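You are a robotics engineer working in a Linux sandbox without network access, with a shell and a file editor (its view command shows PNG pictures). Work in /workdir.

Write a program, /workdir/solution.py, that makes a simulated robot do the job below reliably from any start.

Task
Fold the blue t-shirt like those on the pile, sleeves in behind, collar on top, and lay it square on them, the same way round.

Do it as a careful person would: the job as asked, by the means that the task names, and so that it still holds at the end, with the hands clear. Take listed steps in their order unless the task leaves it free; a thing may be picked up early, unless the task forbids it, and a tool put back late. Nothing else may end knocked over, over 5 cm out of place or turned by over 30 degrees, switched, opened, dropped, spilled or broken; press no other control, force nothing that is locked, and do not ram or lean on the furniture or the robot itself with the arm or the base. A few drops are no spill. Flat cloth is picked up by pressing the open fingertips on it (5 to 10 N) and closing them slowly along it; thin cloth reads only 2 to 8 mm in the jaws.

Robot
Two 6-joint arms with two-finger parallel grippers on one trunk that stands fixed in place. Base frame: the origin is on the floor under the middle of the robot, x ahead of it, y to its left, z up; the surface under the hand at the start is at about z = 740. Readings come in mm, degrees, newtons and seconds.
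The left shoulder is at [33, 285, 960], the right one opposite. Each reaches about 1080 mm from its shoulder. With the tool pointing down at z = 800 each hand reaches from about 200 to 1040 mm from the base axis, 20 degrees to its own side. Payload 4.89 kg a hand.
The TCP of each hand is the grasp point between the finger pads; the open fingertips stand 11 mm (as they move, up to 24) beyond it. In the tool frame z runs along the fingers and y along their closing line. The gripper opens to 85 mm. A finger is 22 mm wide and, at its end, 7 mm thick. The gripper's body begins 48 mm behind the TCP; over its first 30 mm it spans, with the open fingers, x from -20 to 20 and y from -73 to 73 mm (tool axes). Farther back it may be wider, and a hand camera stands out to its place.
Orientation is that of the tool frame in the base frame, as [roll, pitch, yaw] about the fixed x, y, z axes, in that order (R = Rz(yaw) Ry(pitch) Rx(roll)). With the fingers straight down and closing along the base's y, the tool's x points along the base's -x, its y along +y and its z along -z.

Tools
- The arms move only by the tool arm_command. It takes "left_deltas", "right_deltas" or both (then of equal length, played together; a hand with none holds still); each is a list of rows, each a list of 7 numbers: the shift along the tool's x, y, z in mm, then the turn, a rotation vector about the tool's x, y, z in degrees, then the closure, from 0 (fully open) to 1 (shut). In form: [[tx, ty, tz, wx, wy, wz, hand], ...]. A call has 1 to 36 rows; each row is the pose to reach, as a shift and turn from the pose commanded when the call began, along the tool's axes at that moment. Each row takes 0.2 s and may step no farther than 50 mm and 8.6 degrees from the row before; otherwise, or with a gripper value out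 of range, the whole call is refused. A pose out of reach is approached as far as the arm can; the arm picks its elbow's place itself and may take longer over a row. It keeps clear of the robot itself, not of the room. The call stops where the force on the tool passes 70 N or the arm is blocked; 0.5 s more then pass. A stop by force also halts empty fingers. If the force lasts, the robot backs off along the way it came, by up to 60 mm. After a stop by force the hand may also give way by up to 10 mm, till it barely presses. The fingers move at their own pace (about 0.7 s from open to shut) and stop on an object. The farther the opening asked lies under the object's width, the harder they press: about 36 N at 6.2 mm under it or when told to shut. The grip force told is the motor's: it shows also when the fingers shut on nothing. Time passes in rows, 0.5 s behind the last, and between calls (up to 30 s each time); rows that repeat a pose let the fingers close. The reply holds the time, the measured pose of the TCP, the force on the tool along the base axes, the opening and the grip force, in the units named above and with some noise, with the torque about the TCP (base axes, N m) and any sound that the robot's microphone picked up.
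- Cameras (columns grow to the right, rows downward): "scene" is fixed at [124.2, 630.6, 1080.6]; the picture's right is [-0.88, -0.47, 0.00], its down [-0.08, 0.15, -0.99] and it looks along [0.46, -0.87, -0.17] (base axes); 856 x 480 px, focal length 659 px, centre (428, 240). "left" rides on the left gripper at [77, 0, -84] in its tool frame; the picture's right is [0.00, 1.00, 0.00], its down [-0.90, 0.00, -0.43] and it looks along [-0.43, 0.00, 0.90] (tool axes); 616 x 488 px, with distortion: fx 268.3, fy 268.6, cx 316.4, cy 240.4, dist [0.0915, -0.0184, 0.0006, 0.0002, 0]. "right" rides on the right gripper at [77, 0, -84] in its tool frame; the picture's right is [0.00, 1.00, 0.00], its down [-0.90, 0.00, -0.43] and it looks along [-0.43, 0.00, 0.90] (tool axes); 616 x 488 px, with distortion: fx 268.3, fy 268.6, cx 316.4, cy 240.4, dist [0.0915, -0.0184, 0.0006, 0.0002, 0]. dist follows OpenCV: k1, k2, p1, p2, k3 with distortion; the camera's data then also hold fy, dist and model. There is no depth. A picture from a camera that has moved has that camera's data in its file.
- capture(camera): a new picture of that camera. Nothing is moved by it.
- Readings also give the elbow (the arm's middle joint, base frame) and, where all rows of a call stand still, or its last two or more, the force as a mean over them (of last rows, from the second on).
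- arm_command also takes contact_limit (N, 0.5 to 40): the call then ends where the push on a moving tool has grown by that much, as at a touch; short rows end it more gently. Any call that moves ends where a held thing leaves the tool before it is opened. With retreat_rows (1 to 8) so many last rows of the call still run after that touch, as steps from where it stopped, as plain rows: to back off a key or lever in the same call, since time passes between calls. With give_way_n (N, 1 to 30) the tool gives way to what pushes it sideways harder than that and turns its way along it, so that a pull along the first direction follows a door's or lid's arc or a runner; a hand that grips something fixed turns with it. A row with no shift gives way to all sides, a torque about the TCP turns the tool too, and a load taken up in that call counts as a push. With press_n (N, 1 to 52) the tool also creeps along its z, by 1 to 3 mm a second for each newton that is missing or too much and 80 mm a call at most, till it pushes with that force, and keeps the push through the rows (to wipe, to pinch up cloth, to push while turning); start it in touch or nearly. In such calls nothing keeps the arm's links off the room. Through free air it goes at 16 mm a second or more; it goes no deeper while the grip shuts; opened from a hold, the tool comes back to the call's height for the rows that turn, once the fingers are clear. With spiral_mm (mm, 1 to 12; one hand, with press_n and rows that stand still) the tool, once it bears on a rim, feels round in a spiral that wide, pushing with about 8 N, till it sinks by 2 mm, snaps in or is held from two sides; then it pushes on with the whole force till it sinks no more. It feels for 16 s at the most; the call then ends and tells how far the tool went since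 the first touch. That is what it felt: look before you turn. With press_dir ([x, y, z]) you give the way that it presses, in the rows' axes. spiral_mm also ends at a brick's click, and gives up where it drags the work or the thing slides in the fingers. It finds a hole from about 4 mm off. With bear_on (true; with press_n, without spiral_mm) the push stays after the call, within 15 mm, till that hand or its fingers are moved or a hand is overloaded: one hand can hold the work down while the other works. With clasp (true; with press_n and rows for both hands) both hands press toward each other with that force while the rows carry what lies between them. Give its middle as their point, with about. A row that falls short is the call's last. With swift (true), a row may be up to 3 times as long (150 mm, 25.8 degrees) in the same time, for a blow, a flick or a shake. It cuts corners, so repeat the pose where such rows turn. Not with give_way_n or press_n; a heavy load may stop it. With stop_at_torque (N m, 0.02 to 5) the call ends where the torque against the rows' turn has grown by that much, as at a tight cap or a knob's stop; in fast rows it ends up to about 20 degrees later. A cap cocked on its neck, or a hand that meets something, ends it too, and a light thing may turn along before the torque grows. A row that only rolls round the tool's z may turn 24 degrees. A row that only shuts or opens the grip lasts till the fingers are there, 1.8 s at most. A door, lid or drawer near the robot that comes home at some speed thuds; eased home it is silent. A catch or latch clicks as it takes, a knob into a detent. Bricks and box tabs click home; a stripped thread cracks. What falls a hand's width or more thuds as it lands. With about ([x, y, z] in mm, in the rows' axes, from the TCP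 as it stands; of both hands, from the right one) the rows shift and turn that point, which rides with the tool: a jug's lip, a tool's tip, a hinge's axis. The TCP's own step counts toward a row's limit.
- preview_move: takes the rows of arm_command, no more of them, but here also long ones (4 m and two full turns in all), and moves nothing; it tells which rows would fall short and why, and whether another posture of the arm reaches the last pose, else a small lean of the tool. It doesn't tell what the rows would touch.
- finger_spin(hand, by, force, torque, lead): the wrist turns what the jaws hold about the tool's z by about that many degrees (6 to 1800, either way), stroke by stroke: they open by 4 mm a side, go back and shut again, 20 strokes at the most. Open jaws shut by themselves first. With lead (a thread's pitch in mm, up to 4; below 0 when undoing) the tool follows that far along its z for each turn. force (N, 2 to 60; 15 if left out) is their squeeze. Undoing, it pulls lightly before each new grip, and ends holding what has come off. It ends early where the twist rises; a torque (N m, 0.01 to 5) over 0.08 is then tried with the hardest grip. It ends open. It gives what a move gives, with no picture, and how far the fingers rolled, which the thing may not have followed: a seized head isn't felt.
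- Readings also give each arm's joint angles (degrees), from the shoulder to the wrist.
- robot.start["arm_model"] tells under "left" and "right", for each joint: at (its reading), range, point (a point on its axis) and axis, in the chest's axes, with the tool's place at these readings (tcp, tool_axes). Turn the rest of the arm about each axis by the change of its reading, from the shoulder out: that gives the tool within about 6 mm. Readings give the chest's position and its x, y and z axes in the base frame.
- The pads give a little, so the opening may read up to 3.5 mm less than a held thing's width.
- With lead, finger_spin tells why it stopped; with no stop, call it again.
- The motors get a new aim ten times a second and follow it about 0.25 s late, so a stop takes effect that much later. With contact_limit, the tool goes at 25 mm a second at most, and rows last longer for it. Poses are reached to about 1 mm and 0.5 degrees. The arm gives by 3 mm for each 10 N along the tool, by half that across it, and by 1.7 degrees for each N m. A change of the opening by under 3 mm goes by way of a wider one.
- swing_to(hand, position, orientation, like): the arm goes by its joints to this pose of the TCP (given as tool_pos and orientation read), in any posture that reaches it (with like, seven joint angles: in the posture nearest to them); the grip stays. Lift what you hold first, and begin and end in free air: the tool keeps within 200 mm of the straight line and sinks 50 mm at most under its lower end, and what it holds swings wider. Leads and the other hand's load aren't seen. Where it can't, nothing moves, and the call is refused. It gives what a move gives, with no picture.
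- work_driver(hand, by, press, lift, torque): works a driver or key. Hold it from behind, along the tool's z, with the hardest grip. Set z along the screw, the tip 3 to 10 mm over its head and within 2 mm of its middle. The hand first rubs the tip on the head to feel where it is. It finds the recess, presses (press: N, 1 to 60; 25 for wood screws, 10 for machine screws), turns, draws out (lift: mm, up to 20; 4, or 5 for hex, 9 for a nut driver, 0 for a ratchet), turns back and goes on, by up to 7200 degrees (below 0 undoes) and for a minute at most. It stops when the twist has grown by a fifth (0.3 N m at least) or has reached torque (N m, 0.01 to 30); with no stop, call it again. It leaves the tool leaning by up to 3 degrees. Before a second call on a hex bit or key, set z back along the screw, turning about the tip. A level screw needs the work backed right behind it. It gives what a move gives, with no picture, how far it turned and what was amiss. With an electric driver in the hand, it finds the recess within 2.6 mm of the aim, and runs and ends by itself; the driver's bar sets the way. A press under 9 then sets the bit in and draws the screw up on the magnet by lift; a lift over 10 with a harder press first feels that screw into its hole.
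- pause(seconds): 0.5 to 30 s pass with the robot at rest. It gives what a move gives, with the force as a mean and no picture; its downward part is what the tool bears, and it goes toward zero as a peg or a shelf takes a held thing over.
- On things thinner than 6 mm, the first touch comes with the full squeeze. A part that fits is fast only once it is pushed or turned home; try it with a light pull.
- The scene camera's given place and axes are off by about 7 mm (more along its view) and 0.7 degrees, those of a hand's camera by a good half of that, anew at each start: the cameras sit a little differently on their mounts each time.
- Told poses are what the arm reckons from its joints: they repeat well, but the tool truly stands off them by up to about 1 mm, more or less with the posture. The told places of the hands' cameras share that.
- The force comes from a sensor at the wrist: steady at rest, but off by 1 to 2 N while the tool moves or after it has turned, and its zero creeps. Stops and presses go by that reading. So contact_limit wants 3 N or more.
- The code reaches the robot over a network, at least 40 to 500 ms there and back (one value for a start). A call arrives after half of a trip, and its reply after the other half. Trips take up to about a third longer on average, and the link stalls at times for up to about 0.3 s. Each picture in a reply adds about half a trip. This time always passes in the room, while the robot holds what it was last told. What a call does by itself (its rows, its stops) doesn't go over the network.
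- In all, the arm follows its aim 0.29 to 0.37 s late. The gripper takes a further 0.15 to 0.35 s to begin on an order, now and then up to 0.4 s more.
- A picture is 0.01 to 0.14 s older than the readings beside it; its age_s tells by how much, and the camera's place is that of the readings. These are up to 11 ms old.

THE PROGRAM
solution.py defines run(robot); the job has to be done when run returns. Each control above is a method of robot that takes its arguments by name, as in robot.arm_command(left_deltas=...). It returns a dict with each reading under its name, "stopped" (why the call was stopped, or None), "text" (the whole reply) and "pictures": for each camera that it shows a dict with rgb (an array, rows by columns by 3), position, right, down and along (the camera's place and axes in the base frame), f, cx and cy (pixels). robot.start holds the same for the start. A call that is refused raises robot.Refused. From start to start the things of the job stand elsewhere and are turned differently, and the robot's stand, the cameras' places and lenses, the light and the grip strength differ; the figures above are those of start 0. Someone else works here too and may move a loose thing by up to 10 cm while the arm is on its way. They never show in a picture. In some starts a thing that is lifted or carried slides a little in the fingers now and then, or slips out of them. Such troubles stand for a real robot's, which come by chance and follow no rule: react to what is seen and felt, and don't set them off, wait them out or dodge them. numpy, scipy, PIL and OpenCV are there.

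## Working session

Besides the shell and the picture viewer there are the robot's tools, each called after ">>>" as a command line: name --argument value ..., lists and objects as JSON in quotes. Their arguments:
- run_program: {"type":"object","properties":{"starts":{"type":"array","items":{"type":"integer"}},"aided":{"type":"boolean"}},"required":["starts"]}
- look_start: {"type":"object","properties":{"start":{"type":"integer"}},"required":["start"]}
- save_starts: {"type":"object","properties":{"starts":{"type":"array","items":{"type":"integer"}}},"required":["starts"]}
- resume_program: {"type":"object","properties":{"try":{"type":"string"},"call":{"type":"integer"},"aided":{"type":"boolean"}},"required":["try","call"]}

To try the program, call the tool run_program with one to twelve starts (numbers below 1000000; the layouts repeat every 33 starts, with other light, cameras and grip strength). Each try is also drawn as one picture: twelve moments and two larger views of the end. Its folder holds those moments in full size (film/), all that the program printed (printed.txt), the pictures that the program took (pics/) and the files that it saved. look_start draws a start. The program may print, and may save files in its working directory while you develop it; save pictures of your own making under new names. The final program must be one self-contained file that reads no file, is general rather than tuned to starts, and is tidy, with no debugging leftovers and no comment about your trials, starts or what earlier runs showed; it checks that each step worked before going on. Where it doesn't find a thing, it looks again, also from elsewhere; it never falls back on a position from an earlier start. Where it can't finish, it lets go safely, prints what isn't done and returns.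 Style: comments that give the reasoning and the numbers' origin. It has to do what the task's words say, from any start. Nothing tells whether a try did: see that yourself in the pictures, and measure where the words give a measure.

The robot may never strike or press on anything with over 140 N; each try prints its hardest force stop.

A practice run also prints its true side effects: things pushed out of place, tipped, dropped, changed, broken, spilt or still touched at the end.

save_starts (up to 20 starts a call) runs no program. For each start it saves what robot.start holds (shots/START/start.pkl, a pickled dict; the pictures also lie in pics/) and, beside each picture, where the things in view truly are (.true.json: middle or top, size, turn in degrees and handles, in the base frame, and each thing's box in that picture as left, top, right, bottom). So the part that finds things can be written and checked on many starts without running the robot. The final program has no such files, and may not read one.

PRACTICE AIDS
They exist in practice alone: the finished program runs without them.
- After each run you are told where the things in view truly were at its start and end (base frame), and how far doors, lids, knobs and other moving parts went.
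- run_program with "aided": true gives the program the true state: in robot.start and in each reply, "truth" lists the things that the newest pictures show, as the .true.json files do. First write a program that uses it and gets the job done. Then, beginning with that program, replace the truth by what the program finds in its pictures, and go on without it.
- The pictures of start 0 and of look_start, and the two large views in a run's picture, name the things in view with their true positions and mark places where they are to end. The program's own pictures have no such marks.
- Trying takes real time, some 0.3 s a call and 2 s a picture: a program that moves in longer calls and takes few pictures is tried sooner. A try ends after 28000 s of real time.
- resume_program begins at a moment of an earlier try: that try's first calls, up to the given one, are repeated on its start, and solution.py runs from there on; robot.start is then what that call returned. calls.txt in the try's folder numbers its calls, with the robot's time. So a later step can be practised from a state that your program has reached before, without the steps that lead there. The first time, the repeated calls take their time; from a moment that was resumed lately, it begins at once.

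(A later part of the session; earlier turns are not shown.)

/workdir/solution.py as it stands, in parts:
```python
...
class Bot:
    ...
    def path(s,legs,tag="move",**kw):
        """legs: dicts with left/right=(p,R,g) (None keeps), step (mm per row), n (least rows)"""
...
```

View /workdir/tmp/a.png

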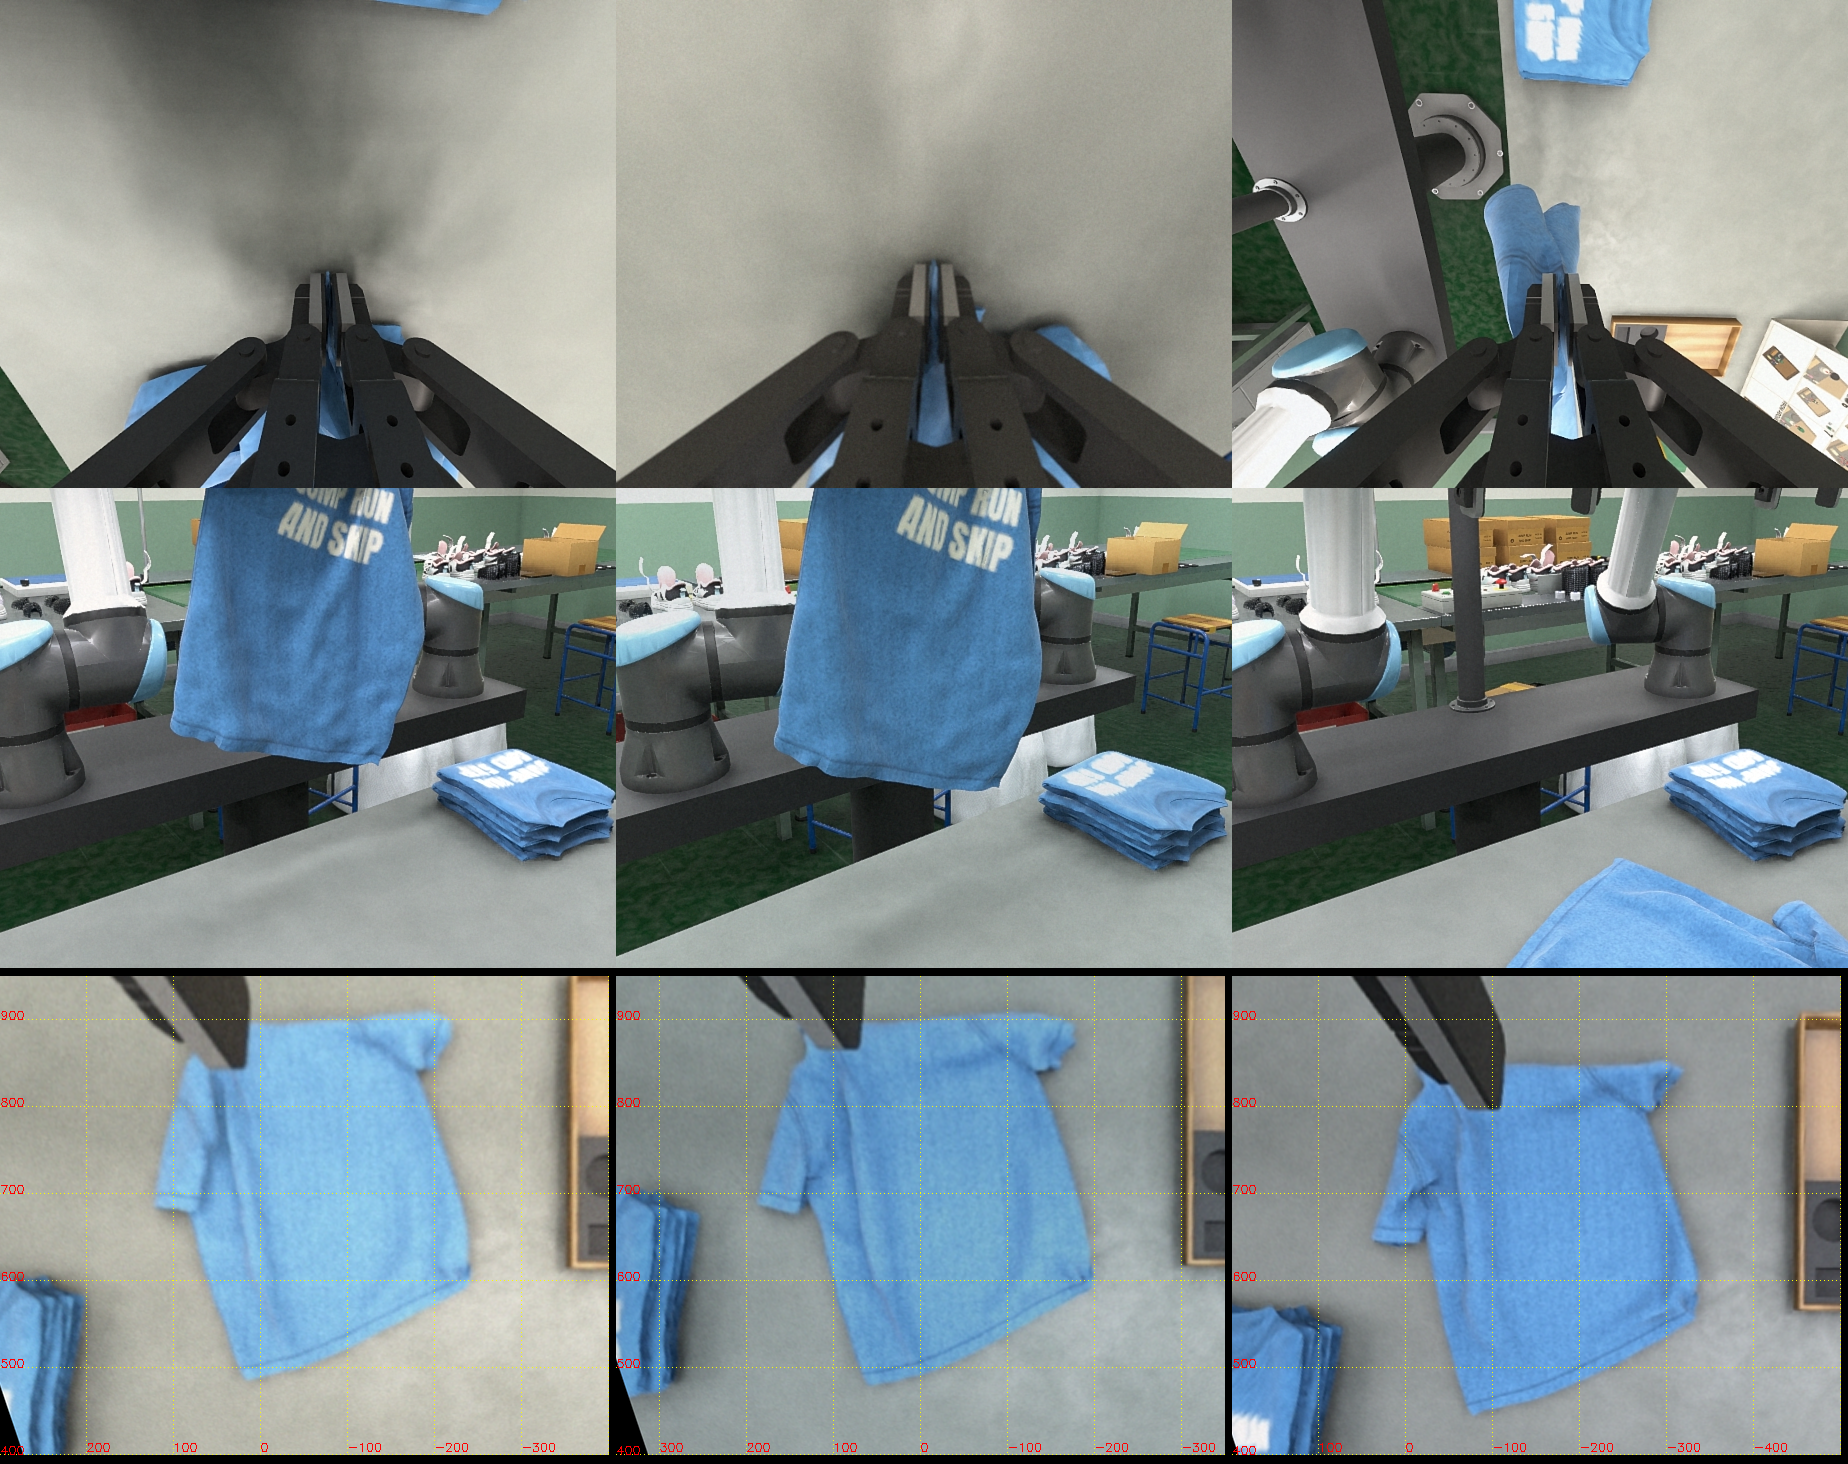

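```bash
cd /workdir/dev
cat > p0_head.py <<'E'
import numpy as np
import cv2
from scipy import ndimage
from scipy.spatial import cKDTree
from scipy.spatial.transform import Rotation

HANDS = ("left", "right")
UP = np.array([0.0, 0.0, 1.0])
TABLE = 740.0       # height of the table, from the robot's description
TIP = 24.0          # shut fingertips stand this far beyond the TCP
FULL_OPEN = 85.0


def unit(v):
    v = np.asarray(v, float)
    return v / np.maximum(np.linalg.norm(v, axis=-1, keepdims=True), 1e-9)


def heading(degrees):
    return np.array([np.cos(np.radians(degrees)), np.sin(np.radians(degrees))])


def bearing(v):
    return float(np.degrees(np.arctan2(v[1], v[0])))


def wrap(degrees, period=360.0):
    return (degrees + period / 2) % period - period / 2


def at(xy, height):
    """The point so high over the table."""
    return np.array([xy[0], xy[1], TABLE + height])


def tool_frames(yaw, pitch=0.0, roll=0.0):
    """Tool pointing down, its camera side facing away from `yaw`, closing across `yaw`.
    Pitch swings the fingers toward `yaw` and keeps both tips level; roll swings them sideways."""
    angles = np.stack(np.broadcast_arrays(yaw, -np.asarray(pitch), roll), -1).astype(float)
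    return Rotation.from_euler("ZYX", angles, degrees=True).as_matrix() @ np.diag([-1.0, 1.0, -1.0])


def tip_shortfall(opening):
    """Open fingertips end short of shut ones, by 13 mm at full opening: they swing on links."""
    return 13.0 * (max(opening - 10.0, 0.0) / (FULL_OPEN - 10.0)) ** 2


E
cat > p1_arm.py <<'E'
class Arm:
    """Closed-form posture of one arm (elbow up, wrist ahead, as it starts) and balls that cover it."""

    # Balls on the hand, (x, y, z, radius) in tool axes from the TCP: fingers, their links, body,
    # wrist housing, camera.
    HAND = np.array([[0, 14, 2, 16], [0, -14, 2, 16], [0, 32, -42, 25], [0, -32, -42, 25],
                     [0, 0, -90, 42], [0, 0, -140, 42], [0, 0, -190, 42], [0, 0, -235, 45],
                     [0, 0, -270, 45], [80, 0, -92, 27]], float)
    RADII = np.r_[HAND[:, 3], [45] * 5, [48] * 4, [65] * 4]

    def __init__(self, model):
        point = np.array(model["point"], float) + model["chest"]
        axis = np.array(model["axis"], float)
        self.base = point[0]
        self.side = -np.sign(axis[0][2])                       # +1 left, -1 right
        in_plane = lambda v: np.linalg.norm(v - (v @ axis[1]) * axis[1])
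        self.upper = in_plane(point[3] - point[1])
        self.fore = in_plane(point[4] - point[3])
        self.offset = abs((point[5] - point[0]) @ axis[1])
        self.knuckle = abs((point[6] - point[5]) @ axis[5])
        self.hand = abs((np.array(model["tcp"]) + model["chest"] - point[5]) @ axis[6])

    def posture(self, tip, frames):
        """For fingertips at `tip` and each tool frame: reach to spare (mm), last joint (degrees),
        how squarely the wrist is bent (0 = singular) and the balls' centres."""
        x, z = frames[..., 0], frames[..., 2]
        tcp = tip - TIP * z
        wrist = tcp - self.hand * z
        d = wrist - self.base
        radius = np.maximum(np.hypot(d[:, 0], d[:, 1]), self.offset + 1)
        swing = np.arctan2(d[:, 1], d[:, 0]) + self.side * np.arcsin(self.offset / radius)
        ahead = np.stack([np.cos(swing), np.sin(swing), 0 * swing], -1)
        across = np.cross(UP, ahead)
        out = self.side * across
        knuckle = np.cross(z, across)
        bend = np.linalg.norm(knuckle, axis=-1)
        knuckle = unit(knuckle)
        inner = wrist - self.knuckle * knuckle
        end = inner + self.offset * out
        span = np.linalg.norm(end - self.base, axis=-1)
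        line = (end - self.base) / span[:, None]
        along = np.minimum((span ** 2 + self.upper ** 2 - self.fore ** 2) / (2 * span), self.upper)
        elbow = (self.base + along[:, None] * line
                 + np.sqrt(self.upper ** 2 - along ** 2)[:, None] * np.cross(line, across))
        spin = np.degrees(np.arctan2(np.sum(np.cross(knuckle, x) * z, -1), -np.sum(knuckle * x, -1)))
        links = [inner + 30 * knuckle, inner - 25 * knuckle, end - 70 * out, end - 20 * out, end + 20 * out]
        links += [end + k * (elbow - end) for k in (0.2, 0.4, 0.6, 0.8)]
        links += [elbow] + [elbow + k * (self.base - elbow) - self.offset * out for k in (0, 0.25, 0.5)]
        balls = np.concatenate([tcp[:, None] + self.HAND[:, :3] @ frames.transpose(0, 2, 1),
                                np.stack(links, 1)], 1)
        spare = np.minimum(self.upper + self.fore - span, np.minimum(span - 150, radius - self.offset - 60))
        return spare, self.side * spin, bend, balls


def gaps_between(balls_a, balls_b):
    """Least clearance between two arms for every pair of their postures."""
    a, b = balls_a.astype("f4"), balls_b.astype("f4")
    centre = a[:, 0].mean(0)
    a, b = (a - centre).reshape(-1, 3), (b - centre).reshape(-1, 3)
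    d = np.sqrt(np.maximum((a * a).sum(1)[:, None] + (b * b).sum(1) - 2 * a @ b.T, 0))
    radii = Arm.RADII.astype("f4")
    d = (d.reshape(len(balls_a), len(radii), -1) - radii[:, None]).min(1)
    return (d.reshape(len(balls_a), len(balls_b), -1) - radii).min(2)


E
cat > /workdir/tmp/t.py <<'E'
exec(open('/workdir/dev/p0_head.py').read()+open('/workdir/dev/p1_arm.py').read())
import pickle,glob
d=pickle.load(open('/workdir/shots/0/start.pkl','rb'))
A={h:Arm(dict(d['arm_model'][h],chest=np.array(d['chest position']))) for h in HANDS}
print(vars(A['left']),vars(A['right']))
for f in ['004_start0/hang','004_start0/grip','005_start0/gl','005_start0/fl']:
    r=pickle.load(open(f'/workdir/runs/{f}.pkl','rb'))['read']
    for h in HANDS:
        R=Rotation.from_euler('xyz',r[h+'_orientation'],degrees=True).as_matrix()
        s,q,b,balls=A[h].posture(np.array(r[h+'_tool_pos'])+TIP*R[:,2],R[None])
        print(s.round(),q.round(1),r[h+'_joint angles'][-1],balls[0,19].round(),r[h+'_elbow'])
print(tool_frames(0,30,0).round(2))
E
python3 /workdir/tmp/t.py
```

```text
{'base': array([ 60.1, 419.9, 960. ]), 'side': np.float64(1.0), 'upper': np.float64(425.00288707414165), 'fore': np.float64(392.07313048846925), 'offset': np.float64(134.02903999999995), 'knuckle': np.float64(100.06270999999998), 'hand': np.float64(241.96501999999987)} {'base': array([  60.1, -420.1,  960. ]), 'side': np.float64(-1.0), 'upper': np.float64(425.02281323512483), 'fore': np.float64(391.99530641393056), 'offset': np.float64(134.03951), 'knuckle': np.float64(99.98918999999998), 'hand': np.float64(242.08041999999992)}
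[306.] [-115.8] -115.8 [  67.  422. 1385.] [69.0, 415.9, 1385.0]
[1.] [14.7] 14.7 [ 275. -364. 1322.] [276.0, -357.2, 1320.9]
[320.] [-1.8] -1.7 [  91.  421. 1384.] [92.0, 413.9, 1384.0]
[324.] [69.2] 69.1 [ 295. -360. 1309.] [292.9, -354.2, 1309.2]
[308.] [-70.1] -70.2 [ 270.  343. 1322.] [267.8, 337.0, 1321.1]
[330.] [-94.6] -94.7 [ 285. -358. 1315.] [283.0, -351.3, 1315.0]
[41.] [16.5] 16.5 [ 282.  353. 1316.] [280.0, 346.1, 1315.9]
[80.] [6.8] 6.8 [ 229. -400. 1350.] [227.0, -392.9, 1350.0]
[[-0.87  0.    0.5 ]
 [ 0.    1.    0.  ]
 [-0.5   0.   -0.87]]
```

```bash
cd /workdir/dev; cat > p2_move.py <<'E'
class Stop:
    """A waypoint: for each hand the fingertips' place and the yaw across which the jaws close.
    `kind` limits how the planner may lean the hands; `speed` (mm/s) is for the way there."""

    # (pitch, roll) choices and the cost of leaning by 30 degrees. A pinch needs both fingertips
    # on the table, so it allows no roll; hanging cloth hardly cares how the hand leans.
    LEANS = {"pinch": (np.array([(p, 0) for p in range(-48, 49, 8)], float), 2.0),
             "low": (np.array([(p, r) for p in range(-60, 61, 12) for r in range(-36, 37, 12)], float), 0.6),
             "free": (np.array([(p, r) for p in range(-75, 76, 15) for r in range(-75, 76, 15)
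                                if np.hypot(p, r) < 80], float), 0.15)}

    def __init__(self, hands, kind="free", speed=230.0, name=None):
        self.hands, self.kind, self.speed, self.name = hands, kind, speed, name


def leaned(yaw, lean):
    """Tool frame for a yaw and a lean: the horizontal vector (degrees) that the fingers swing along."""
    lean = np.asarray(lean, float)
    tilt = np.stack([lean[..., 1], -lean[..., 0], 0 * lean[..., 0]], -1)
    return Rotation.from_rotvec(tilt, degrees=True).as_matrix() @ tool_frames(yaw)


class Body:
    """Plans and plays the moves of both arms. A hand's pose is [x, y, z, yaw, lean x, lean y]."""

    IMPOSSIBLE = 1000.0

    def __init__(self, robot):
        self.robot = robot
        self.now = robot.start
        chest = np.array(robot.start["chest position"], float)
        self.arms = {h: Arm(dict(robot.start["arm_model"][h], chest=chest)) for h in HANDS}
        self.opening = {h: FULL_OPEN for h in HANDS}
        self.ground = lambda xy: np.full(xy.shape[:-1], TABLE)

    def frame(self, hand):
        return Rotation.from_euler("xyz", self.now[hand + "_orientation"], degrees=True).as_matrix()

    def tip(self, hand):
        return np.array(self.now[hand + "_tool_pos"]) + TIP * self.frame(hand)[:, 2]

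    def unwound(self, hand, tip, yaw):
        """The same yaw, counted so that going straight to it never passes the last joint's stop."""
        arm = self.arms[hand]
        ahead = bearing(tip - arm.base) + 12 * arm.side
        return ahead + wrap(yaw - ahead)

    def pose(self, hand):
        frame, tip = self.frame(hand), self.tip(hand)
        lean = unit(frame[:2, 2]) * np.degrees(np.arccos(np.clip(-frame[2, 2], -1, 1)))
        upright = leaned(0, lean).T @ frame
        yaw = np.degrees(np.arctan2(upright[0, 1], upright[0, 0]))
        joints = self.now[hand + "_joint angles"]
        rough = self.arms[hand].side * (joints[-1] - joints[0])
        return np.r_[tip, rough + wrap(yaw - rough), lean]

    def choices(self, hand, tip, yaw, leans, weight):
        """Cost and covering balls for each lean of one hand at one place."""
        arm = self.arms[hand]
        spare, spin, bend, balls = arm.posture(tip, leaned(yaw, leans))
        rough = arm.side * (yaw - bearing(tip - arm.base)) - 12
        spin = rough + wrap(spin - rough)
        upper = balls[:, 2:19]
        room = (upper[..., 2] - Arm.RADII[2:19] - self.ground(upper[..., :2])).min(1)
        post = (np.hypot(balls[..., 0] - arm.base[0], balls[..., 1]) - Arm.RADII - 50).min(1)
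        lack = np.maximum.reduce([6 - spare, abs(spin) - 168, 100 * (0.3 - bend), 3 - room, -post])
        cost = (weight * (leans ** 2).sum(1) / 900 + (np.maximum(35 - spare, 0) / 20) ** 2
                + (np.maximum(20 - room, 0) / 15) ** 2 + np.where(lack > 0, self.IMPOSSIBLE + 20 * lack, 0))
        keep = np.argsort(cost)[:30]
        return cost[keep], leans[keep], balls[keep]

    def plan(self, stops, from_here=True):
        """Choose for each hand which way round its jaws stand, and its lean at every waypoint, so
        that all is in reach and clear (dynamic programming). Gives (cost, [(stop, poses)])."""
        hands = list(stops[0].hands)
        start = {h: self.pose(h) for h in hands}
        points = {h: [start[h][:3]] * from_here + [s.hands[h][0] for s in stops] for h in hands}
        stops = [Stop(None, "start")] * from_here + list(stops)
        marks, steps = [0.0], [stops[0]]
        for i in range(1, len(stops)):
            parts = int(max(np.linalg.norm(points[h][i] - points[h][i - 1]) for h in hands) // 140) + 1
            marks += [i - 1 + k / parts for k in range(1, parts + 1)]
            steps += [Stop(None, "free", stops[i].speed)] * (parts - 1) + [stops[i]]
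        options = {h: [] for h in hands}
        for h in hands:
            for flip in (0, 180):
                tip, first = stops[int(from_here)].hands[h]
                shift = self.unwound(h, tip, first + flip) - first
                yaws = [start[h][3]] * from_here + [s.hands[h][1] + shift for s in stops[int(from_here):]]
                track = np.column_stack([np.interp(marks, range(len(stops)), column)
                                         for column in np.column_stack([points[h], yaws]).T])
                table = []
                for step, place in zip(steps, track):
                    leans = (start[h][None, 4:], 0.0) if step.kind == "start" else Stop.LEANS[step.kind]
                    table.append(self.choices(h, place[:3], place[3], *leans))
                options[h].append((track, table))
        pairs = [[o] for o in options[hands[0]]]
        if len(hands) == 2:
            pairs = [p + [o] for p in pairs for o in options[hands[1]]]
        best = (np.inf, None)
        bound = lambda pair: sum(c[0][0] for _, table in pair for c in table[int(from_here):])
        for pair in sorted(pairs, key=bound):
            if bound(pair) >= best[0]:
                break
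            cost, leans = self.cheapest_leans(steps, [table for _, table in pair])
            cost += sum(np.abs(np.diff(track[:, 3])).sum() for track, _ in pair) / 300
            if cost < best[0]:
                best = (cost, [(step, {h: np.r_[pair[k][0][i], leans[i][k]] for k, h in enumerate(hands)})
                               for i, step in enumerate(steps) if step.kind != "start"])
        return best

    def cheapest_leans(self, steps, tables):
        total, back, previous = 0.0, [], None
        for i, step in enumerate(steps):
            first = tables[0][i]
            second = tables[1][i] if len(tables) == 2 else (np.zeros(1), np.zeros((1, 2)), None)
            cost = first[0][:, None] + second[0]
            if second[2] is not None:
                gap = gaps_between(first[2], second[2])
                cost = cost + (np.maximum(35 - gap, 0) / 20) ** 2 + self.IMPOSSIBLE * (gap < 4)
            if step.kind == "start":
                cost = 0 * cost
            if previous is not None:
                change = [((old[:, None] - new[1]) ** 2).sum(2) / 1200 for old, new in zip(previous, (first, second))]
                half = total[:, None, :] + change[0][:, :, None]
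                whole = half.min(0)[:, :, None] + change[1]
                back.append((half.argmin(0), whole.argmin(1)))
                total = whole.min(1)
            total = total + cost
            previous = (first[1], second[1])
        picks = [np.unravel_index(total.argmin(), total.shape)]
        for from_first, from_second in back[::-1]:
            b = from_second[picks[0]]
            picks.insert(0, (from_first[picks[0][0], b], b))
        return total.min(), [[table[i][1][pick[k]] for k, table in enumerate(tables)] for i, pick in enumerate(picks)]

    def command(self, tracks, **options):
        """One call: for each hand a list of poses, at the opening last set for it."""
        rows = {}
        for hand, poses in tracks.items():
            origin, axes = np.array(self.now[hand + "_tool_pos"]), self.frame(hand)
            rows[hand + "_deltas"] = []
            for pose in poses:
                frame = leaned(pose[3], pose[4:])
                shift = axes.T @ (pose[:3] - TIP * frame[:, 2] - origin)
                turn = Rotation.from_matrix(axes.T @ frame).as_rotvec(degrees=True)
                rows[hand + "_deltas"].append([*map(float, shift), *map(float, turn), self.closure(hand)])
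        self.now = self.robot.arm_command(**rows, **options)

    def closure(self, hand):
        return float(np.clip(1 - self.opening[hand] / FULL_OPEN, 0, 1))

    def play(self, route, until=None, **options):
        """Follow a planned route up to the waypoint of that name, and take that part off it."""
        part = []
        while route and not (part and until and part[-1][0].name == until):
            part.append(route.pop(0))
        hands = list(part[0][1])
        knots = {h: np.array([self.pose(h)] + [poses[h] for _, poses in part]) for h in hands}
        # Rows last 0.2 s and may step 50 mm and 8.6 degrees.
        spans = np.full(len(part), 0.05)
        for h in hands:
            d = np.diff(knots[h], axis=0)
            spans = np.maximum.reduce([spans, np.linalg.norm(d[:, :3], axis=1) / [0.2 * s.speed for s, _ in part],
                                       (abs(d[:, 3]) + np.linalg.norm(d[:, 4:], axis=1)) / 8.3])
        clock = np.r_[0, np.cumsum(spans)]
        # Shorter first and last rows keep hanging cloth from swinging.
        count = int(np.ceil(clock[-1] + 1.0))
        pace = np.ones(count)
        pace[[0, -1]] = 0.5
        times = np.cumsum(pace) * clock[-1] / pace.sum()
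        tracks = {h: np.column_stack([np.interp(times, clock, column) for column in knots[h].T]) for h in hands}
        begin = 0
        while begin < count:
            end = min(begin + 36, count)
            for h in hands:       # a rotation vector cannot tell half a turn or more
                far = np.flatnonzero(np.abs(tracks[h][begin:end, 3:] - tracks[h][begin, 3:]).sum(1) > 165)
                end = begin + far[0] if len(far) else end
            self.command({h: tracks[h][begin:end] for h in hands}, **options)
            if self.now["stopped"] or max(np.linalg.norm(self.tip(h) - tracks[h][end - 1, :3]) for h in hands) > 15:
                return False
            begin = end
        return True

    def grip(self, openings, rows=1, **options):
        """Move only the fingers, in so many equal steps."""
        deltas = {}
        for hand, opening in openings.items():
            before = self.closure(hand)
            self.opening[hand] = opening
            deltas[hand + "_deltas"] = [[0.0] * 6 + [float(c)] for c in np.linspace(before, self.closure(hand), rows + 1)[1:]]
        self.now = self.robot.arm_command(**deltas, **options)


E
cat > dbg.py <<'E'
import time as _time, pickle as _pickle
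_T0=_time.time()
def LOG(*a):
    with open("log.txt","a") as f: print(*a,file=f)
class Spy:
    """dev wrapper: logs calls, saves pictures"""
    def __init__(s,robot):
        s._r=robot; s.Refused=robot.Refused; s.n=0; s.truth={}
        s.start=dict(robot.start)
        if "left_tool_pos" not in s.start: s.start.update(robot.pause(seconds=0.5))
        if "arm_model" not in s.start: s.start["arm_model"]=ARM_MODEL
        s._t(s.start)
    def _t(s,r):
        seen={}
        for t in r.get("truth") or []:
            if t["name"].startswith("folded") and t["centre"][2]<785: continue
            s.truth[t["name"]]=t
            if t["name"]=="blue t-shirt": seen=t
        return seen
    def __getattr__(s,name):
        f=getattr(s._r,name)
        def g(**k):
            r=f(**k); s.n+=1; t=s._t(r)
            if name=="capture":
                p=dict(r["pictures"][k["camera"]]); p["truth"]=r.get("truth"); p["camera"]=k["camera"]; p["read"]=getattr(s,"_last",None) if "_last" in s.__dict__ else None
                _pickle.dump(p,open("c%03d_%s.pkl"%(s.n,k["camera"]),"wb"))
                LOG(s.n,"capture",k["camera"],{a:t[a] for a in("own_corners","neck","lies_open","top_z")} if t else "")
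            elif "left_tool_pos" in r:
                s._last={a:b for a,b in r.items() if a not in("pictures","truth")}
                rows=len(k.get("left_deltas") or k.get("right_deltas") or [])
                extra=[l for l in r["text"].split("\n") if not l.startswith(("left_","right_","time_s","chest","left joints","right joints"))]
                I=lambda v:" ".join("%.0f"%x for x in v)
                LOG(s.n,name[:5],rows,{a:b for a,b in k.items() if "deltas" not in a} or "","t=%.1f w=%.0f"%(r["time_s"],_time.time()-_T0),*["|%s p %s f %s g %s"%(h[0].upper(),I(r[h+"_tool_pos"])," ".join("%.1f"%x for x in r[h+"_force"]),r[h+"_gripper_width"]) for h in HANDS],*[e[:150] for e in extra])
            return r
        return g
E
python3 - <<'E'
import pickle
d=pickle.load(open('/workdir/shots/0/start.pkl','rb'))
open('/workdir/dev/dbg.py','a').write("ARM_MODEL=%r\n"%d['arm_model'])
E
cat > e3.py <<'E'
def both(pts,yaws,h,kind="free",speed=230,name=None):
    return Stop({k:(at(p,h),y) for k,p,y in zip(HANDS,pts,yaws)},kind,speed,name)
def look(b,c,height=400,spread=130):
    poses={}
    for h,s in zip(HANDS,(1,-1)):
        best=None
        for pitch in range(-10,50,5):
            for back in range(0,300,20):
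                tip=at((c[0]+70-back,c[1]+s*spread),height); lean=np.array([pitch,0.])
                sp=b.arms[h].posture(tip,leaned(0,lean)[None])[0][0]
                if sp>15:
                    cost=back/20+abs(pitch+10-np.degrees(np.arctan(back/500)))/2
                    if best is None or cost<best[0]: best=(cost,np.r_[tip,0,lean])
        poses[h]=best[1]
    b.opening={h:85 for h in HANDS}
    b.play([(Stop(None),poses)])
    return [b.robot.capture(camera=h)["pictures"][h] for h in HANDS]
def hang_lay(b,pts,yaws,width,end,direction,length,opening=50,rows=2,holdyaws=None,drag=50):
    d=heading(direction); n=heading(direction+90)
    if (pts[0]-pts[1])@n<0: n=-n
    turn=wrap(bearing(n)-bearing(pts[0]-pts[1]))
    y2=[y+turn for y in yaws]
    line=lambda back,w=width:[end-back*d+n*w/2,end-back*d-n*w/2]
    s=tip_shortfall(opening)
    stops=[both(pts,yaws,90,"pinch",name="over"),both(pts,yaws,3-s,"pinch",120,"down"),both(pts,yaws,120,"low",name="lift"),
           both(line(length+drag-40),y2,length+30,name="hang"),both(line(length+drag-70),y2,length-10),both(line(drag+30),y2,50,"low"),both(line(0),y2,8,"low",120,"laid"),both(line(0),y2,70,"low",name="up")]
    t=_time.process_time(); cost,route=b.plan(stops); LOG("plan",cost,_time.process_time()-t,[(s.name,[np.round(p[h][3:]).tolist() for h in p]) for s,p in route if s.name])
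    b.opening={h:opening for h in HANDS}
    b.play(route,"over"); b.play(route,"down")
    b.grip({h:0 for h in HANDS},rows,press_n=6)
    b.play(route,"hang"); b.robot.capture(camera="scene")
    b.play(route,"laid"); b.grip({h:35 for h in HANDS}); b.play(route)
def run(robot):
    r=Spy(robot); b=Body(r)
    t=r.truth["blue t-shirt"]; key=int(t["centre"][0])
    look(b,t["centre"],450,200)
    case=r.truth["touch-up case"]["centre"]; pile=np.array(r.truth["folded blue t-shirt"]["centre"][:2]); ex=case[0]-435
    b.ground=lambda xy:np.where(np.abs(xy-pile).max(-1)<130,805.,740.)
    o=np.array(t["own_corners"][3][:2]); v=np.array(t["neck"][:2])-o
    a=bearing(v)-bearing((6,200)); F=lambda x,y:o+(x-559)*heading(a)+(y+121)*heading(a+90)
    ym=(pile[1]-105+case[1]+100)/2
    hang_lay(b,[F(537,103),F(580,-135)],[a-90,a+110],285,np.array([ex+350,ym+80]),45,385)
    t=r.truth["blue t-shirt"]; look(b,[ex+250,ym]); r.capture(camera="scene")
    t=r.truth["blue t-shirt"]; hA,hB,sB,sA=[np.array(p[:2]) for p in t["own_corners"]]; neck=np.array(t["neck"][:2])
    phi=bearing(hB-hA)-90; u=heading(phi); w=heading(phi+90)
    V={524:"hemdiag",517:"hemperp",478:"cuff",558:"shoulder",501:"shoulderperp",486:"hemalong",464:"cuff",484:"hemdiag"}[key]; LOG(V)
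    cx=ex+260
    if V.startswith("hem"):
        pts=[hB+12*u-16*w,hA-5*u+14*w]
        yaws={"hemdiag":[phi-45,phi+45],"hemperp":[phi-90,phi+90],"hemalong":[phi,phi]}[V]
        hang_lay(b,pts,yaws,250,np.array([cx,ym-190]),-90,385,45,1 if key==484 else 3)
    elif V=="cuff":
        pts=[sB+8*u,sA+5*heading(-45)]
        hang_lay(b,pts,[45,135],400,np.array([cx,ym+160]),90,385,55,2)
    else:
        pts=[neck-50*heading(45)+35*heading(135),sA+(neck-sA)*.35+5*heading(45)]
        hang_lay(b,pts,[100,45] if V=="shoulder" else [10,135],215,np.array([cx,ym+160]),90,375,45,2)
    look(b,[cx,ym]); r.capture(camera="scene")
    look(b,[cx,ym],300,110)
E
cat p0_head.py p1_arm.py p2_move.py dbg.py e3.py > ../solution.py
cat > fake.py <<'E'
"""kinematics-only stand-in for the robot, to catch exceptions and refused rows offline"""
import pickle,json,glob,numpy as np
from scipy.spatial.transform import Rotation as Ro
class Fake:
    class Refused(Exception): pass
    def __init__(s,n,ns):
        s.start=pickle.load(open(f'/workdir/shots/{n}/start.pkl','rb'))
        s.start['truth']=[t for f in glob.glob(f'/workdir/shots/{n}/pics/*.true.json') for t in json.load(open(f))['things']]
        s.st=dict(s.start); s.st['text']=''; s.ns=ns
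        s.arms={h:ns['Arm'](dict(s.start['arm_model'][h],chest=np.array(s.start['chest position']))) for h in('left','right')}
    def arm_command(s,**k):
        st=dict(s.st); B={}
        for h in('left','right'):
            rows=k.get(h+'_deltas')
            p=np.array(st[h+'_tool_pos']);R=Ro.from_euler('xyz',st[h+'_orientation'],degrees=True)
            if not rows:
                M=R.as_matrix(); B[h]=[s.arms[h].posture(p+24*M[:,2],M[None])[3]]*36; continue
            assert len(rows)<=36; prev=np.zeros(7); B[h]=[]; n=len(rows)
            for r in np.array(rows):
                if np.linalg.norm(r[:3]-prev[:3])>50 or (Ro.from_rotvec(prev[3:6],degrees=True).inv()*Ro.from_rotvec(r[3:6],degrees=True)).magnitude()>np.radians(8.6): raise s.Refused(str((prev,r)))
                prev=r; M=(R*Ro.from_rotvec(r[3:6],degrees=True)).as_matrix(); q=p+R.apply(r[:3])
                sp,spin,bend,balls=s.arms[h].posture(q+24*M[:,2],M[None]); B[h].append(balls)
                if sp[0]<0 or abs(spin[0])>175: print('  !!',h,'spare',sp.round(),'spin',spin.round(),q.round())
            st[h+'_tool_pos']=q.round(1).tolist(); st[h+'_orientation']=Ro.from_matrix(M).as_euler('xyz',degrees=True).tolist(); st[h+'_gripper_width']=max(85*(1-r[6]),3.5)
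            e=balls[0,13]-s.arms[h].base; st[h+'_joint angles']=[-s.arms[h].side*np.degrees(np.arctan2(e[1],e[0])),0,0,0,0,0,spin[0]]
        g=min(s.ns['gaps_between'](a,b)[0,0] for a,b in zip(B['left'],B['right']))
        if g<0: print('  !! gap',g)
        st['time_s']+=.6+.2*n; s.st=st; return st
    def pause(s,**k): return s.st
    def capture(s,camera): return s.st
E
cd ../tmp; rm -f log.txt; python3 -c "
import sys; sys.path[:0]=['/workdir','/workdir/dev']
import solution,fake
solution.run(fake.Fake(0,vars(solution)))"; grep -v capture log.txt | cut -c1-420
```

```text
1 arm_c 5  t=1.6 w=0 |L p 598 171 1214 f 0.0 0.0 0.0 g 85.0 |R p 598 -229 1214 f 0.0 0.0 0.0 g 85.0 
plan 0.9317248087191055 0.3093466939999999 [('over', [[-90.0, 0.0, 0.0], [-70.0, 0.0, 0.0]]), ('down', [[-90.0, 0.0, 0.0], [-70.0, 0.0, 0.0]]), ('lift', [[-90.0, 0.0, 0.0], [-70.0, 0.0, 0.0]]), ('hang', [[-55.0, 0.0, 0.0], [-35.0, 0.0, 0.0]]), ('laid', [[-55.0, 0.0, 0.0], [-35.0, 0.0, 0.0]]), ('up', [[-55.0, 0.0, 0.0], [-35.0, 0.0, 0.0]])]
4 arm_c 14  t=5.0 w=0 |L p 537 103 854 f 0.0 0.0 0.0 g 50.0 |R p 580 -135 854 f 0.0 0.0 0.0 g 50.0 
5 arm_c 5  t=6.6 w=0 |L p 537 103 763 f 0.0 0.0 0.0 g 50.0 |R p 580 -135 763 f 0.0 0.0 0.0 g 50.0 
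6 arm_c 2 {'press_n': 6} t=7.6 w=0 |L p 537 103 763 f 0.0 0.0 0.0 g 3.5 |R p 580 -135 763 f 0.0 0.0 0.0 g 3.5 
7 arm_c 14  t=11.0 w=0 |L p 320 -170 1179 f 0.0 0.0 0.0 g 3.5 |R p 522 -371 1179 f 0.0 0.0 0.0 g 3.5 
9 arm_c 16  t=14.8 w=0 |L p 599 110 772 f 0.0 0.0 0.0 g 3.5 |R p 801 -92 772 f 0.0 0.0 0.0 g 3.5 
10 arm_c 1  t=15.6 w=0 |L p 599 110 772 f 0.0 0.0 0.0 g 35.0 |R p 801 -92 772 f 0.0 0.0 0.0 g 35.0 
11 arm_c 3  t=16.8 w=0 |L p 599 110 834 f 0.0 0.0 0.0 g 35.0 |R p 801 -92 834 f 0.0 0.0 0.0 g 35.0 
12 arm_c 10  t=19.4 w=0 |L p 674 59 1164 f 0.0 0.0 0.0 g 85.0 |R p 674 -201 1164 f 0.0 0.0 0.0 g 85.0 
hemdiag
plan 21.29747419292355 0.15348585300000006 [('over', [[-36.0, -40.0, 0.0], [54.0, 32.0, 0.0]]), ('down', [[-36.0, -40.0, 0.0], [54.0, 32.0, 0.0]]), ('lift', [[-36.0, -24.0, -12.0], [54.0, 24.0, 12.0]]), ('hang', [[-110.0, 0.0, 0.0], [-20.0, 0.0, 0.0]]), ('laid', [[-110.0, 12.0, -12.0], [-20.0, 0.0, 0.0]]), ('up', [[-110.0, 12.0, -12.0], [-20.0, 0.0, 0.0]])]
16 arm_c 13  t=22.6 w=0 |L p 557 11 848 f 0.0 0.0 0.0 g 45.0 |R p 518 -28 850 f 0.0 0.0 0.0 g 45.0 
17 arm_c 5  t=24.2 w=0 |L p 557 11 759 f 0.0 0.0 0.0 g 45.0 |R p 518 -28 760 f 0.0 0.0 0.0 g 45.0 
18 arm_c 3 {'press_n': 6} t=25.4 w=0 |L p 557 11 759 f 0.0 0.0 0.0 g 3.5 |R p 518 -28 760 f 0.0 0.0 0.0 g 3.5 
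19 arm_c 19  t=29.8 w=1 |L p 735 134 1179 f 0.0 0.0 0.0 g 3.5 |R p 485 134 1179 f 0.0 0.0 0.0 g 3.5 
21 arm_c 16  t=33.6 w=1 |L p 730 -256 771 f 0.0 0.0 0.0 g 3.5 |R p 485 -261 772 f 0.0 0.0 0.0 g 3.5 
22 arm_c 1  t=34.4 w=1 |L p 730 -256 771 f 0.0 0.0 0.0 g 35.0 |R p 485 -261 772 f 0.0 0.0 0.0 g 35.0 
23 arm_c 3  t=35.6 w=1 |L p 730 -256 833 f 0.0 0.0 0.0 g 35.0 |R p 485 -261 834 f 0.0 0.0 0.0 g 35.0 
24 arm_c 18  t=39.8 w=1 |L p 684 59 1164 f 0.0 0.0 0.0 g 85.0 |R p 684 -201 1164 f 0.0 0.0 0.0 g 85.0 
28 arm_c 4  t=41.2 w=1 |L p 684 39 1064 f 0.0 0.0 0.0 g 85.0 |R p 684 -181 1064 f 0.0 0.0 0.0 g 85.0 
```

```bash
cd /workdir/dev; sed -i 's/ex+350,ym+80/ex+330,ym+100/' e3.py; cat p0_head.py p1_arm.py p2_move.py dbg.py e3.py > ../solution.py
```

```text
(no output)
```

>>> run_program --starts '[0,3,4,6,8,19,1,12]' --aided true

```text
start 0: the program ran to its end; ended at 58 s after 30 calls; force stops 0; side effects: none; picture: runs/006_start0/film.png
truly, at the start (base frame, mm): blue t-shirt middle [524.0, -29.0, 766.0], its own corners (two of the hem, then the upper outer ends) [[538.0, -41.0, 741.0], [527.0, 25.0, 741.0], [520.0, 66.0, 745.0], [559.0, -121.0, 741.0]], the middle of its top edge [565.0, 79.0, 741.0], 24% lying open; folded blue t-shirt middle [499.0, 308.0, 792.0], turned -93.0 degrees; folded blue t-shirt middle [503.0, 299.0, 771.0], turned -92.0 degrees; touch-up case middle [785.0, -445.0, 755.0], turned -90.0 degrees
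truly, at the end (base frame, mm): blue t-shirt middle [594.0, -53.0, 747.0], its own corners (two of the hem, then the upper outer ends) [[745.0, -268.0, 742.0], [471.0, -286.0, 744.0], [432.0, 48.0, 767.0], [811.0, 78.0, 749.0]], the middle of its top edge [569.0, 144.0, 742.0], 87% lying open; touch-up case middle [785.0, -445.0, 755.0], turned -90.0 degrees; folded blue t-shirt middle [499.0, 308.0, 792.0], turned -93.0 degrees; folded blue t-shirt middle [503.0, 299.0, 771.0], turned -92.0 degrees; folded blue t-shirt middle [508.0, 303.0, 750.0], turned -95.0 degrees

start 3: the program crashed; ended at 2 s after 3 calls; force stops 0; side effects: none; picture: runs/006_start3/film.png
truly, at the start (base frame, mm): blue t-shirt middle [517.0, 12.0, 766.0], its own corners (two of the hem, then the upper outer ends) [[534.0, 3.0, 741.0], [508.0, 65.0, 741.0], [491.0, 103.0, 745.0], [573.0, -69.0, 741.0]], the middle of its top edge [531.0, 126.0, 741.0], 24% lying open; folded blue t-shirt middle [591.0, 350.0, 792.0], turned -94.0 degrees; folded blue t-shirt middle [594.0, 340.0, 771.0], turned -93.0 degrees; folded blue t-shirt middle [600.0, 344.0, 750.0], turned -96.0 degrees
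truly, at the end (base frame, mm): blue t-shirt middle [517.0, 12.0, 766.0], its own corners (two of the hem, then the upper outer ends) [[534.0, 3.0, 741.0], [508.0, 65.0, 741.0], [491.0, 103.0, 745.0], [573.0, -69.0, 741.0]], the middle of its top edge [531.0, 126.0, 741.0], 24% lying open; folded blue t-shirt middle [591.0, 350.0, 792.0], turned -94.0 degrees
Traceback (most recent call last):
  File "solution.py", line 379, in run
    case=r.truth["touch-up case"]["centre"]; pile=np.array(r.truth["folded blue t-shirt"]["centre"][:2]); ex=case[0]-435
         ~~~~~~~^^^^^^^^^^^^^^^^^
KeyError: 'touch-up case'

start 4: the program ran to its end; ended at 60 s after 30 calls; force stops 0; side effects: none; picture: runs/006_start4/film.png
truly, at the start (base frame, mm): blue t-shirt middle [478.0, -126.0, 766.0], its own corners (two of the hem, then the upper outer ends) [[496.0, -131.0, 741.0], [456.0, -77.0, 741.0], [430.0, -44.0, 745.0], [552.0, -192.0, 741.0]], the middle of its top edge [465.0, -12.0, 741.0], 24% lying open; folded blue t-shirt middle [462.0, 179.0, 792.0], turned -95.0 degrees; folded blue t-shirt middle [465.0, 169.0, 771.0], turned -94.0 degrees; folded blue t-shirt middle [471.0, 173.0, 750.0], turned -96.0 degrees; touch-up case middle [735.0, -545.0, 755.0], turned -90.0 degrees; shoe brush middle [625.0, -695.0, 757.0], turned 2.0 degrees
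truly, at the end (base frame, mm): blue t-shirt middle [534.0, -57.0, 749.0], its own corners (two of the hem, then the upper outer ends) [[623.0, -239.0, 742.0], [337.0, -178.0, 749.0], [359.0, -15.0, 767.0], [767.0, -8.0, 741.0]], the middle of its top edge [560.0, -83.0, 742.0], 57% lying open; touch-up case middle [735.0, -545.0, 755.0], turned -90.0 degrees; folded blue t-shirt middle [462.0, 179.0, 792.0], turned -95.0 degrees; folded blue t-shirt middle [465.0, 169.0, 771.0], turned -94.0 degrees; folded blue t-shirt middle [471.0, 173.0, 750.0], turned -96.0 degrees

start 6: the program ran to its end; ended at 57 s after 30 calls; force stops 0; side effects: none; picture: runs/006_start6/film.png
truly, at the start (base frame, mm): blue t-shirt middle [558.0, -231.0, 766.0], its own corners (two of the hem, then the upper outer ends) [[576.0, -237.0, 741.0], [541.0, -180.0, 741.0], [518.0, -145.0, 745.0], [625.0, -303.0, 741.0]], the middle of its top edge [555.0, -116.0, 741.0], 24% lying open; folded blue t-shirt middle [512.0, 73.0, 792.0], turned -86.0 degrees; folded blue t-shirt middle [519.0, 70.0, 771.0], turned -85.0 degrees; folded blue t-shirt middle [524.0, 75.0, 750.0], turned -88.0 degrees; touch-up case middle [785.0, -645.0, 755.0], turned -90.0 degrees
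truly, at the end (base frame, mm): blue t-shirt middle [612.0, -251.0, 747.0], its own corners (two of the hem, then the upper outer ends) [[778.0, -449.0, 751.0], [474.0, -460.0, 742.0], [526.0, -236.0, 741.0], [747.0, -216.0, 741.0]], the middle of its top edge [570.0, -110.0, 742.0], 75% lying open; folded blue t-shirt middle [512.0, 73.0, 792.0], turned -86.0 degrees; folded blue t-shirt middle [519.0, 70.0, 771.0], turned -85.0 degrees; touch-up case middle [785.0, -645.0, 755.0], turned -90.0 degrees; folded blue t-shirt middle [524.0, 75.0, 750.0], turned -88.0 degrees

start 8: the program ran to its end; ended at 56 s after 30 calls; force stops 0; side effects: none; picture: runs/006_start8/film.png
truly, at the start (base frame, mm): blue t-shirt middle [501.0, -63.0, 766.0], its own corners (two of the hem, then the upper outer ends) [[518.0, -72.0, 741.0], [494.0, -10.0, 741.0], [478.0, 29.0, 745.0], [555.0, -146.0, 741.0]], the middle of its top edge [519.0, 51.0, 741.0], 24% lying open; folded blue t-shirt middle [566.0, 228.0, 792.0], turned -93.0 degrees; folded blue t-shirt middle [570.0, 219.0, 771.0], turned -92.0 degrees; folded blue t-shirt middle [575.0, 223.0, 750.0], turned -95.0 degrees; touch-up case middle [735.0, -495.0, 755.0], turned -90.0 degrees
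truly, at the end (base frame, mm): blue t-shirt middle [560.0, -86.0, 748.0], its own corners (two of the hem, then the upper outer ends) [[712.0, -285.0, 747.0], [447.0, -304.0, 751.0], [442.0, -82.0, 750.0], [726.0, -29.0, 744.0]], the middle of its top edge [517.0, 34.0, 742.0], 74% lying open; folded blue t-shirt middle [566.0, 228.0, 792.0], turned -93.0 degrees; folded blue t-shirt middle [570.0, 219.0, 771.0], turned -92.0 degrees; touch-up case middle [735.0, -495.0, 755.0], turned -90.0 degrees; folded blue t-shirt middle [575.0, 223.0, 750.0], turned -95.0 degrees

start 19: the program crashed; ended at 3 s after 3 calls; force stops 0; side effects: none; picture: runs/006_start19/film.png
truly, at the start (base frame, mm): blue t-shirt middle [486.0, -29.0, 766.0], its own corners (two of the hem, then the upper outer ends) [[505.0, -32.0, 741.0], [460.0, 17.0, 741.0], [431.0, 48.0, 745.0], [566.0, -88.0, 741.0]], the middle of its top edge [462.0, 83.0, 741.0], 24% lying open; folded blue t-shirt middle [497.0, 243.0, 792.0], turned -100.0 degrees; folded blue t-shirt middle [499.0, 229.0, 771.0], turned -99.0 degrees; folded blue t-shirt middle [505.0, 234.0, 750.0], turned -101.0 degrees
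truly, at the end (base frame, mm): blue t-shirt middle [486.0, -29.0, 766.0], its own corners (two of the hem, then the upper outer ends) [[505.0, -32.0, 741.0], [460.0, 17.0, 741.0], [431.0, 48.0, 745.0], [566.0, -88.0, 741.0]], the middle of its top edge [462.0, 83.0, 741.0], 24% lying open; folded blue t-shirt middle [497.0, 243.0, 792.0], turned -100.0 degrees
Traceback (most recent call last):
  File "solution.py", line 379, in run
    case=r.truth["touch-up case"]["centre"]; pile=np.array(r.truth["folded blue t-shirt"]["centre"][:2]); ex=case[0]-435
         ~~~~~~~^^^^^^^^^^^^^^^^^
KeyError: 'touch-up case'

start 1: the program ran to its end; ended at 62 s after 30 calls; force stops 0; side effects: none; picture: runs/006_start1/film.png
truly, at the start (base frame, mm): blue t-shirt middle [464.0, -84.0, 766.0], its own corners (two of the hem, then the upper outer ends) [[480.0, -95.0, 741.0], [461.0, -31.0, 741.0], [447.0, 9.0, 745.0], [511.0, -171.0, 741.0]], the middle of its top edge [490.0, 27.0, 741.0], 24% lying open; touch-up case middle [685.0, -495.0, 755.0], turned -90.0 degrees; folded blue t-shirt middle [423.0, 244.0, 792.0], turned -101.0 degrees; folded blue t-shirt middle [425.0, 229.0, 771.0], turned -100.0 degrees; folded blue t-shirt middle [431.0, 236.0, 750.0], turned -103.0 degrees; cream jar middle [685.0, -652.0, 758.0], turned -90.0 degrees; shoe brush middle [575.0, -645.0, 757.0], turned 2.0 degrees; wax crayon middle [705.0, -727.0, 766.0], turned -90.0 degrees; wax crayon middle [657.0, -727.0, 766.0], turned -90.0 degrees; wax crayon middle [609.0, -727.0, 766.0], turned -90.0 degrees; whitener bottle middle [820.0, -727.0, 782.0], turned -90.0 degrees; sole rubber middle [545.0, -720.0, 756.0], turned -94.0 degrees
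truly, at the end (base frame, mm): blue t-shirt middle [441.0, -11.0, 750.0], its own corners (two of the hem, then the upper outer ends) [[610.0, -163.0, 743.0], [296.0, -200.0, 750.0], [301.0, 25.0, 748.0], [639.0, 101.0, 747.0]], the middle of its top edge [461.0, -28.0, 742.0], 58% lying open; folded blue t-shirt middle [423.0, 244.0, 792.0], turned -101.0 degrees; touch-up case middle [685.0, -495.0, 755.0], turned -90.0 degrees; folded blue t-shirt middle [425.0, 229.0, 771.0], turned -100.0 degrees; folded blue t-shirt middle [431.0, 236.0, 750.0], turned -103.0 degrees

start 12: the program ran to its end; ended at 59 s after 30 calls; force stops 0; side effects: none; picture: runs/006_start12/film.png
truly, at the start (base frame, mm): blue t-shirt middle [484.0, -65.0, 766.0], its own corners (two of the hem, then the upper outer ends) [[503.0, -63.0, 741.0], [449.0, -25.0, 741.0], [414.0, -1.0, 745.0], [575.0, -105.0, 741.0]], the middle of its top edge [437.0, 40.0, 741.0], 24% lying open; folded blue t-shirt middle [454.0, 258.0, 792.0], turned -90.0 degrees; touch-up case middle [685.0, -495.0, 755.0], turned -90.0 degrees; folded blue t-shirt middle [460.0, 251.0, 771.0], turned -89.0 degrees; folded blue t-shirt middle [463.0, 255.0, 750.0], turned -92.0 degrees; cream jar middle [685.0, -652.0, 758.0], turned -90.0 degrees; shoe brush middle [575.0, -645.0, 757.0], turned 2.0 degrees
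truly, at the end (base frame, mm): blue t-shirt middle [495.0, -95.0, 747.0], its own corners (two of the hem, then the upper outer ends) [[640.0, -314.0, 747.0], [371.0, -328.0, 742.0], [353.0, 19.0, 779.0], [702.0, 29.0, 750.0]], the middle of its top edge [468.0, 97.0, 742.0], 85% lying open; folded blue t-shirt middle [454.0, 258.0, 792.0], turned -90.0 degrees; folded blue t-shirt middle [460.0, 251.0, 771.0], turned -89.0 degrees; touch-up case middle [685.0, -495.0, 755.0], turned -90.0 degrees; folded blue t-shirt middle [463.0, 255.0, 750.0], turned -92.0 degrees
```

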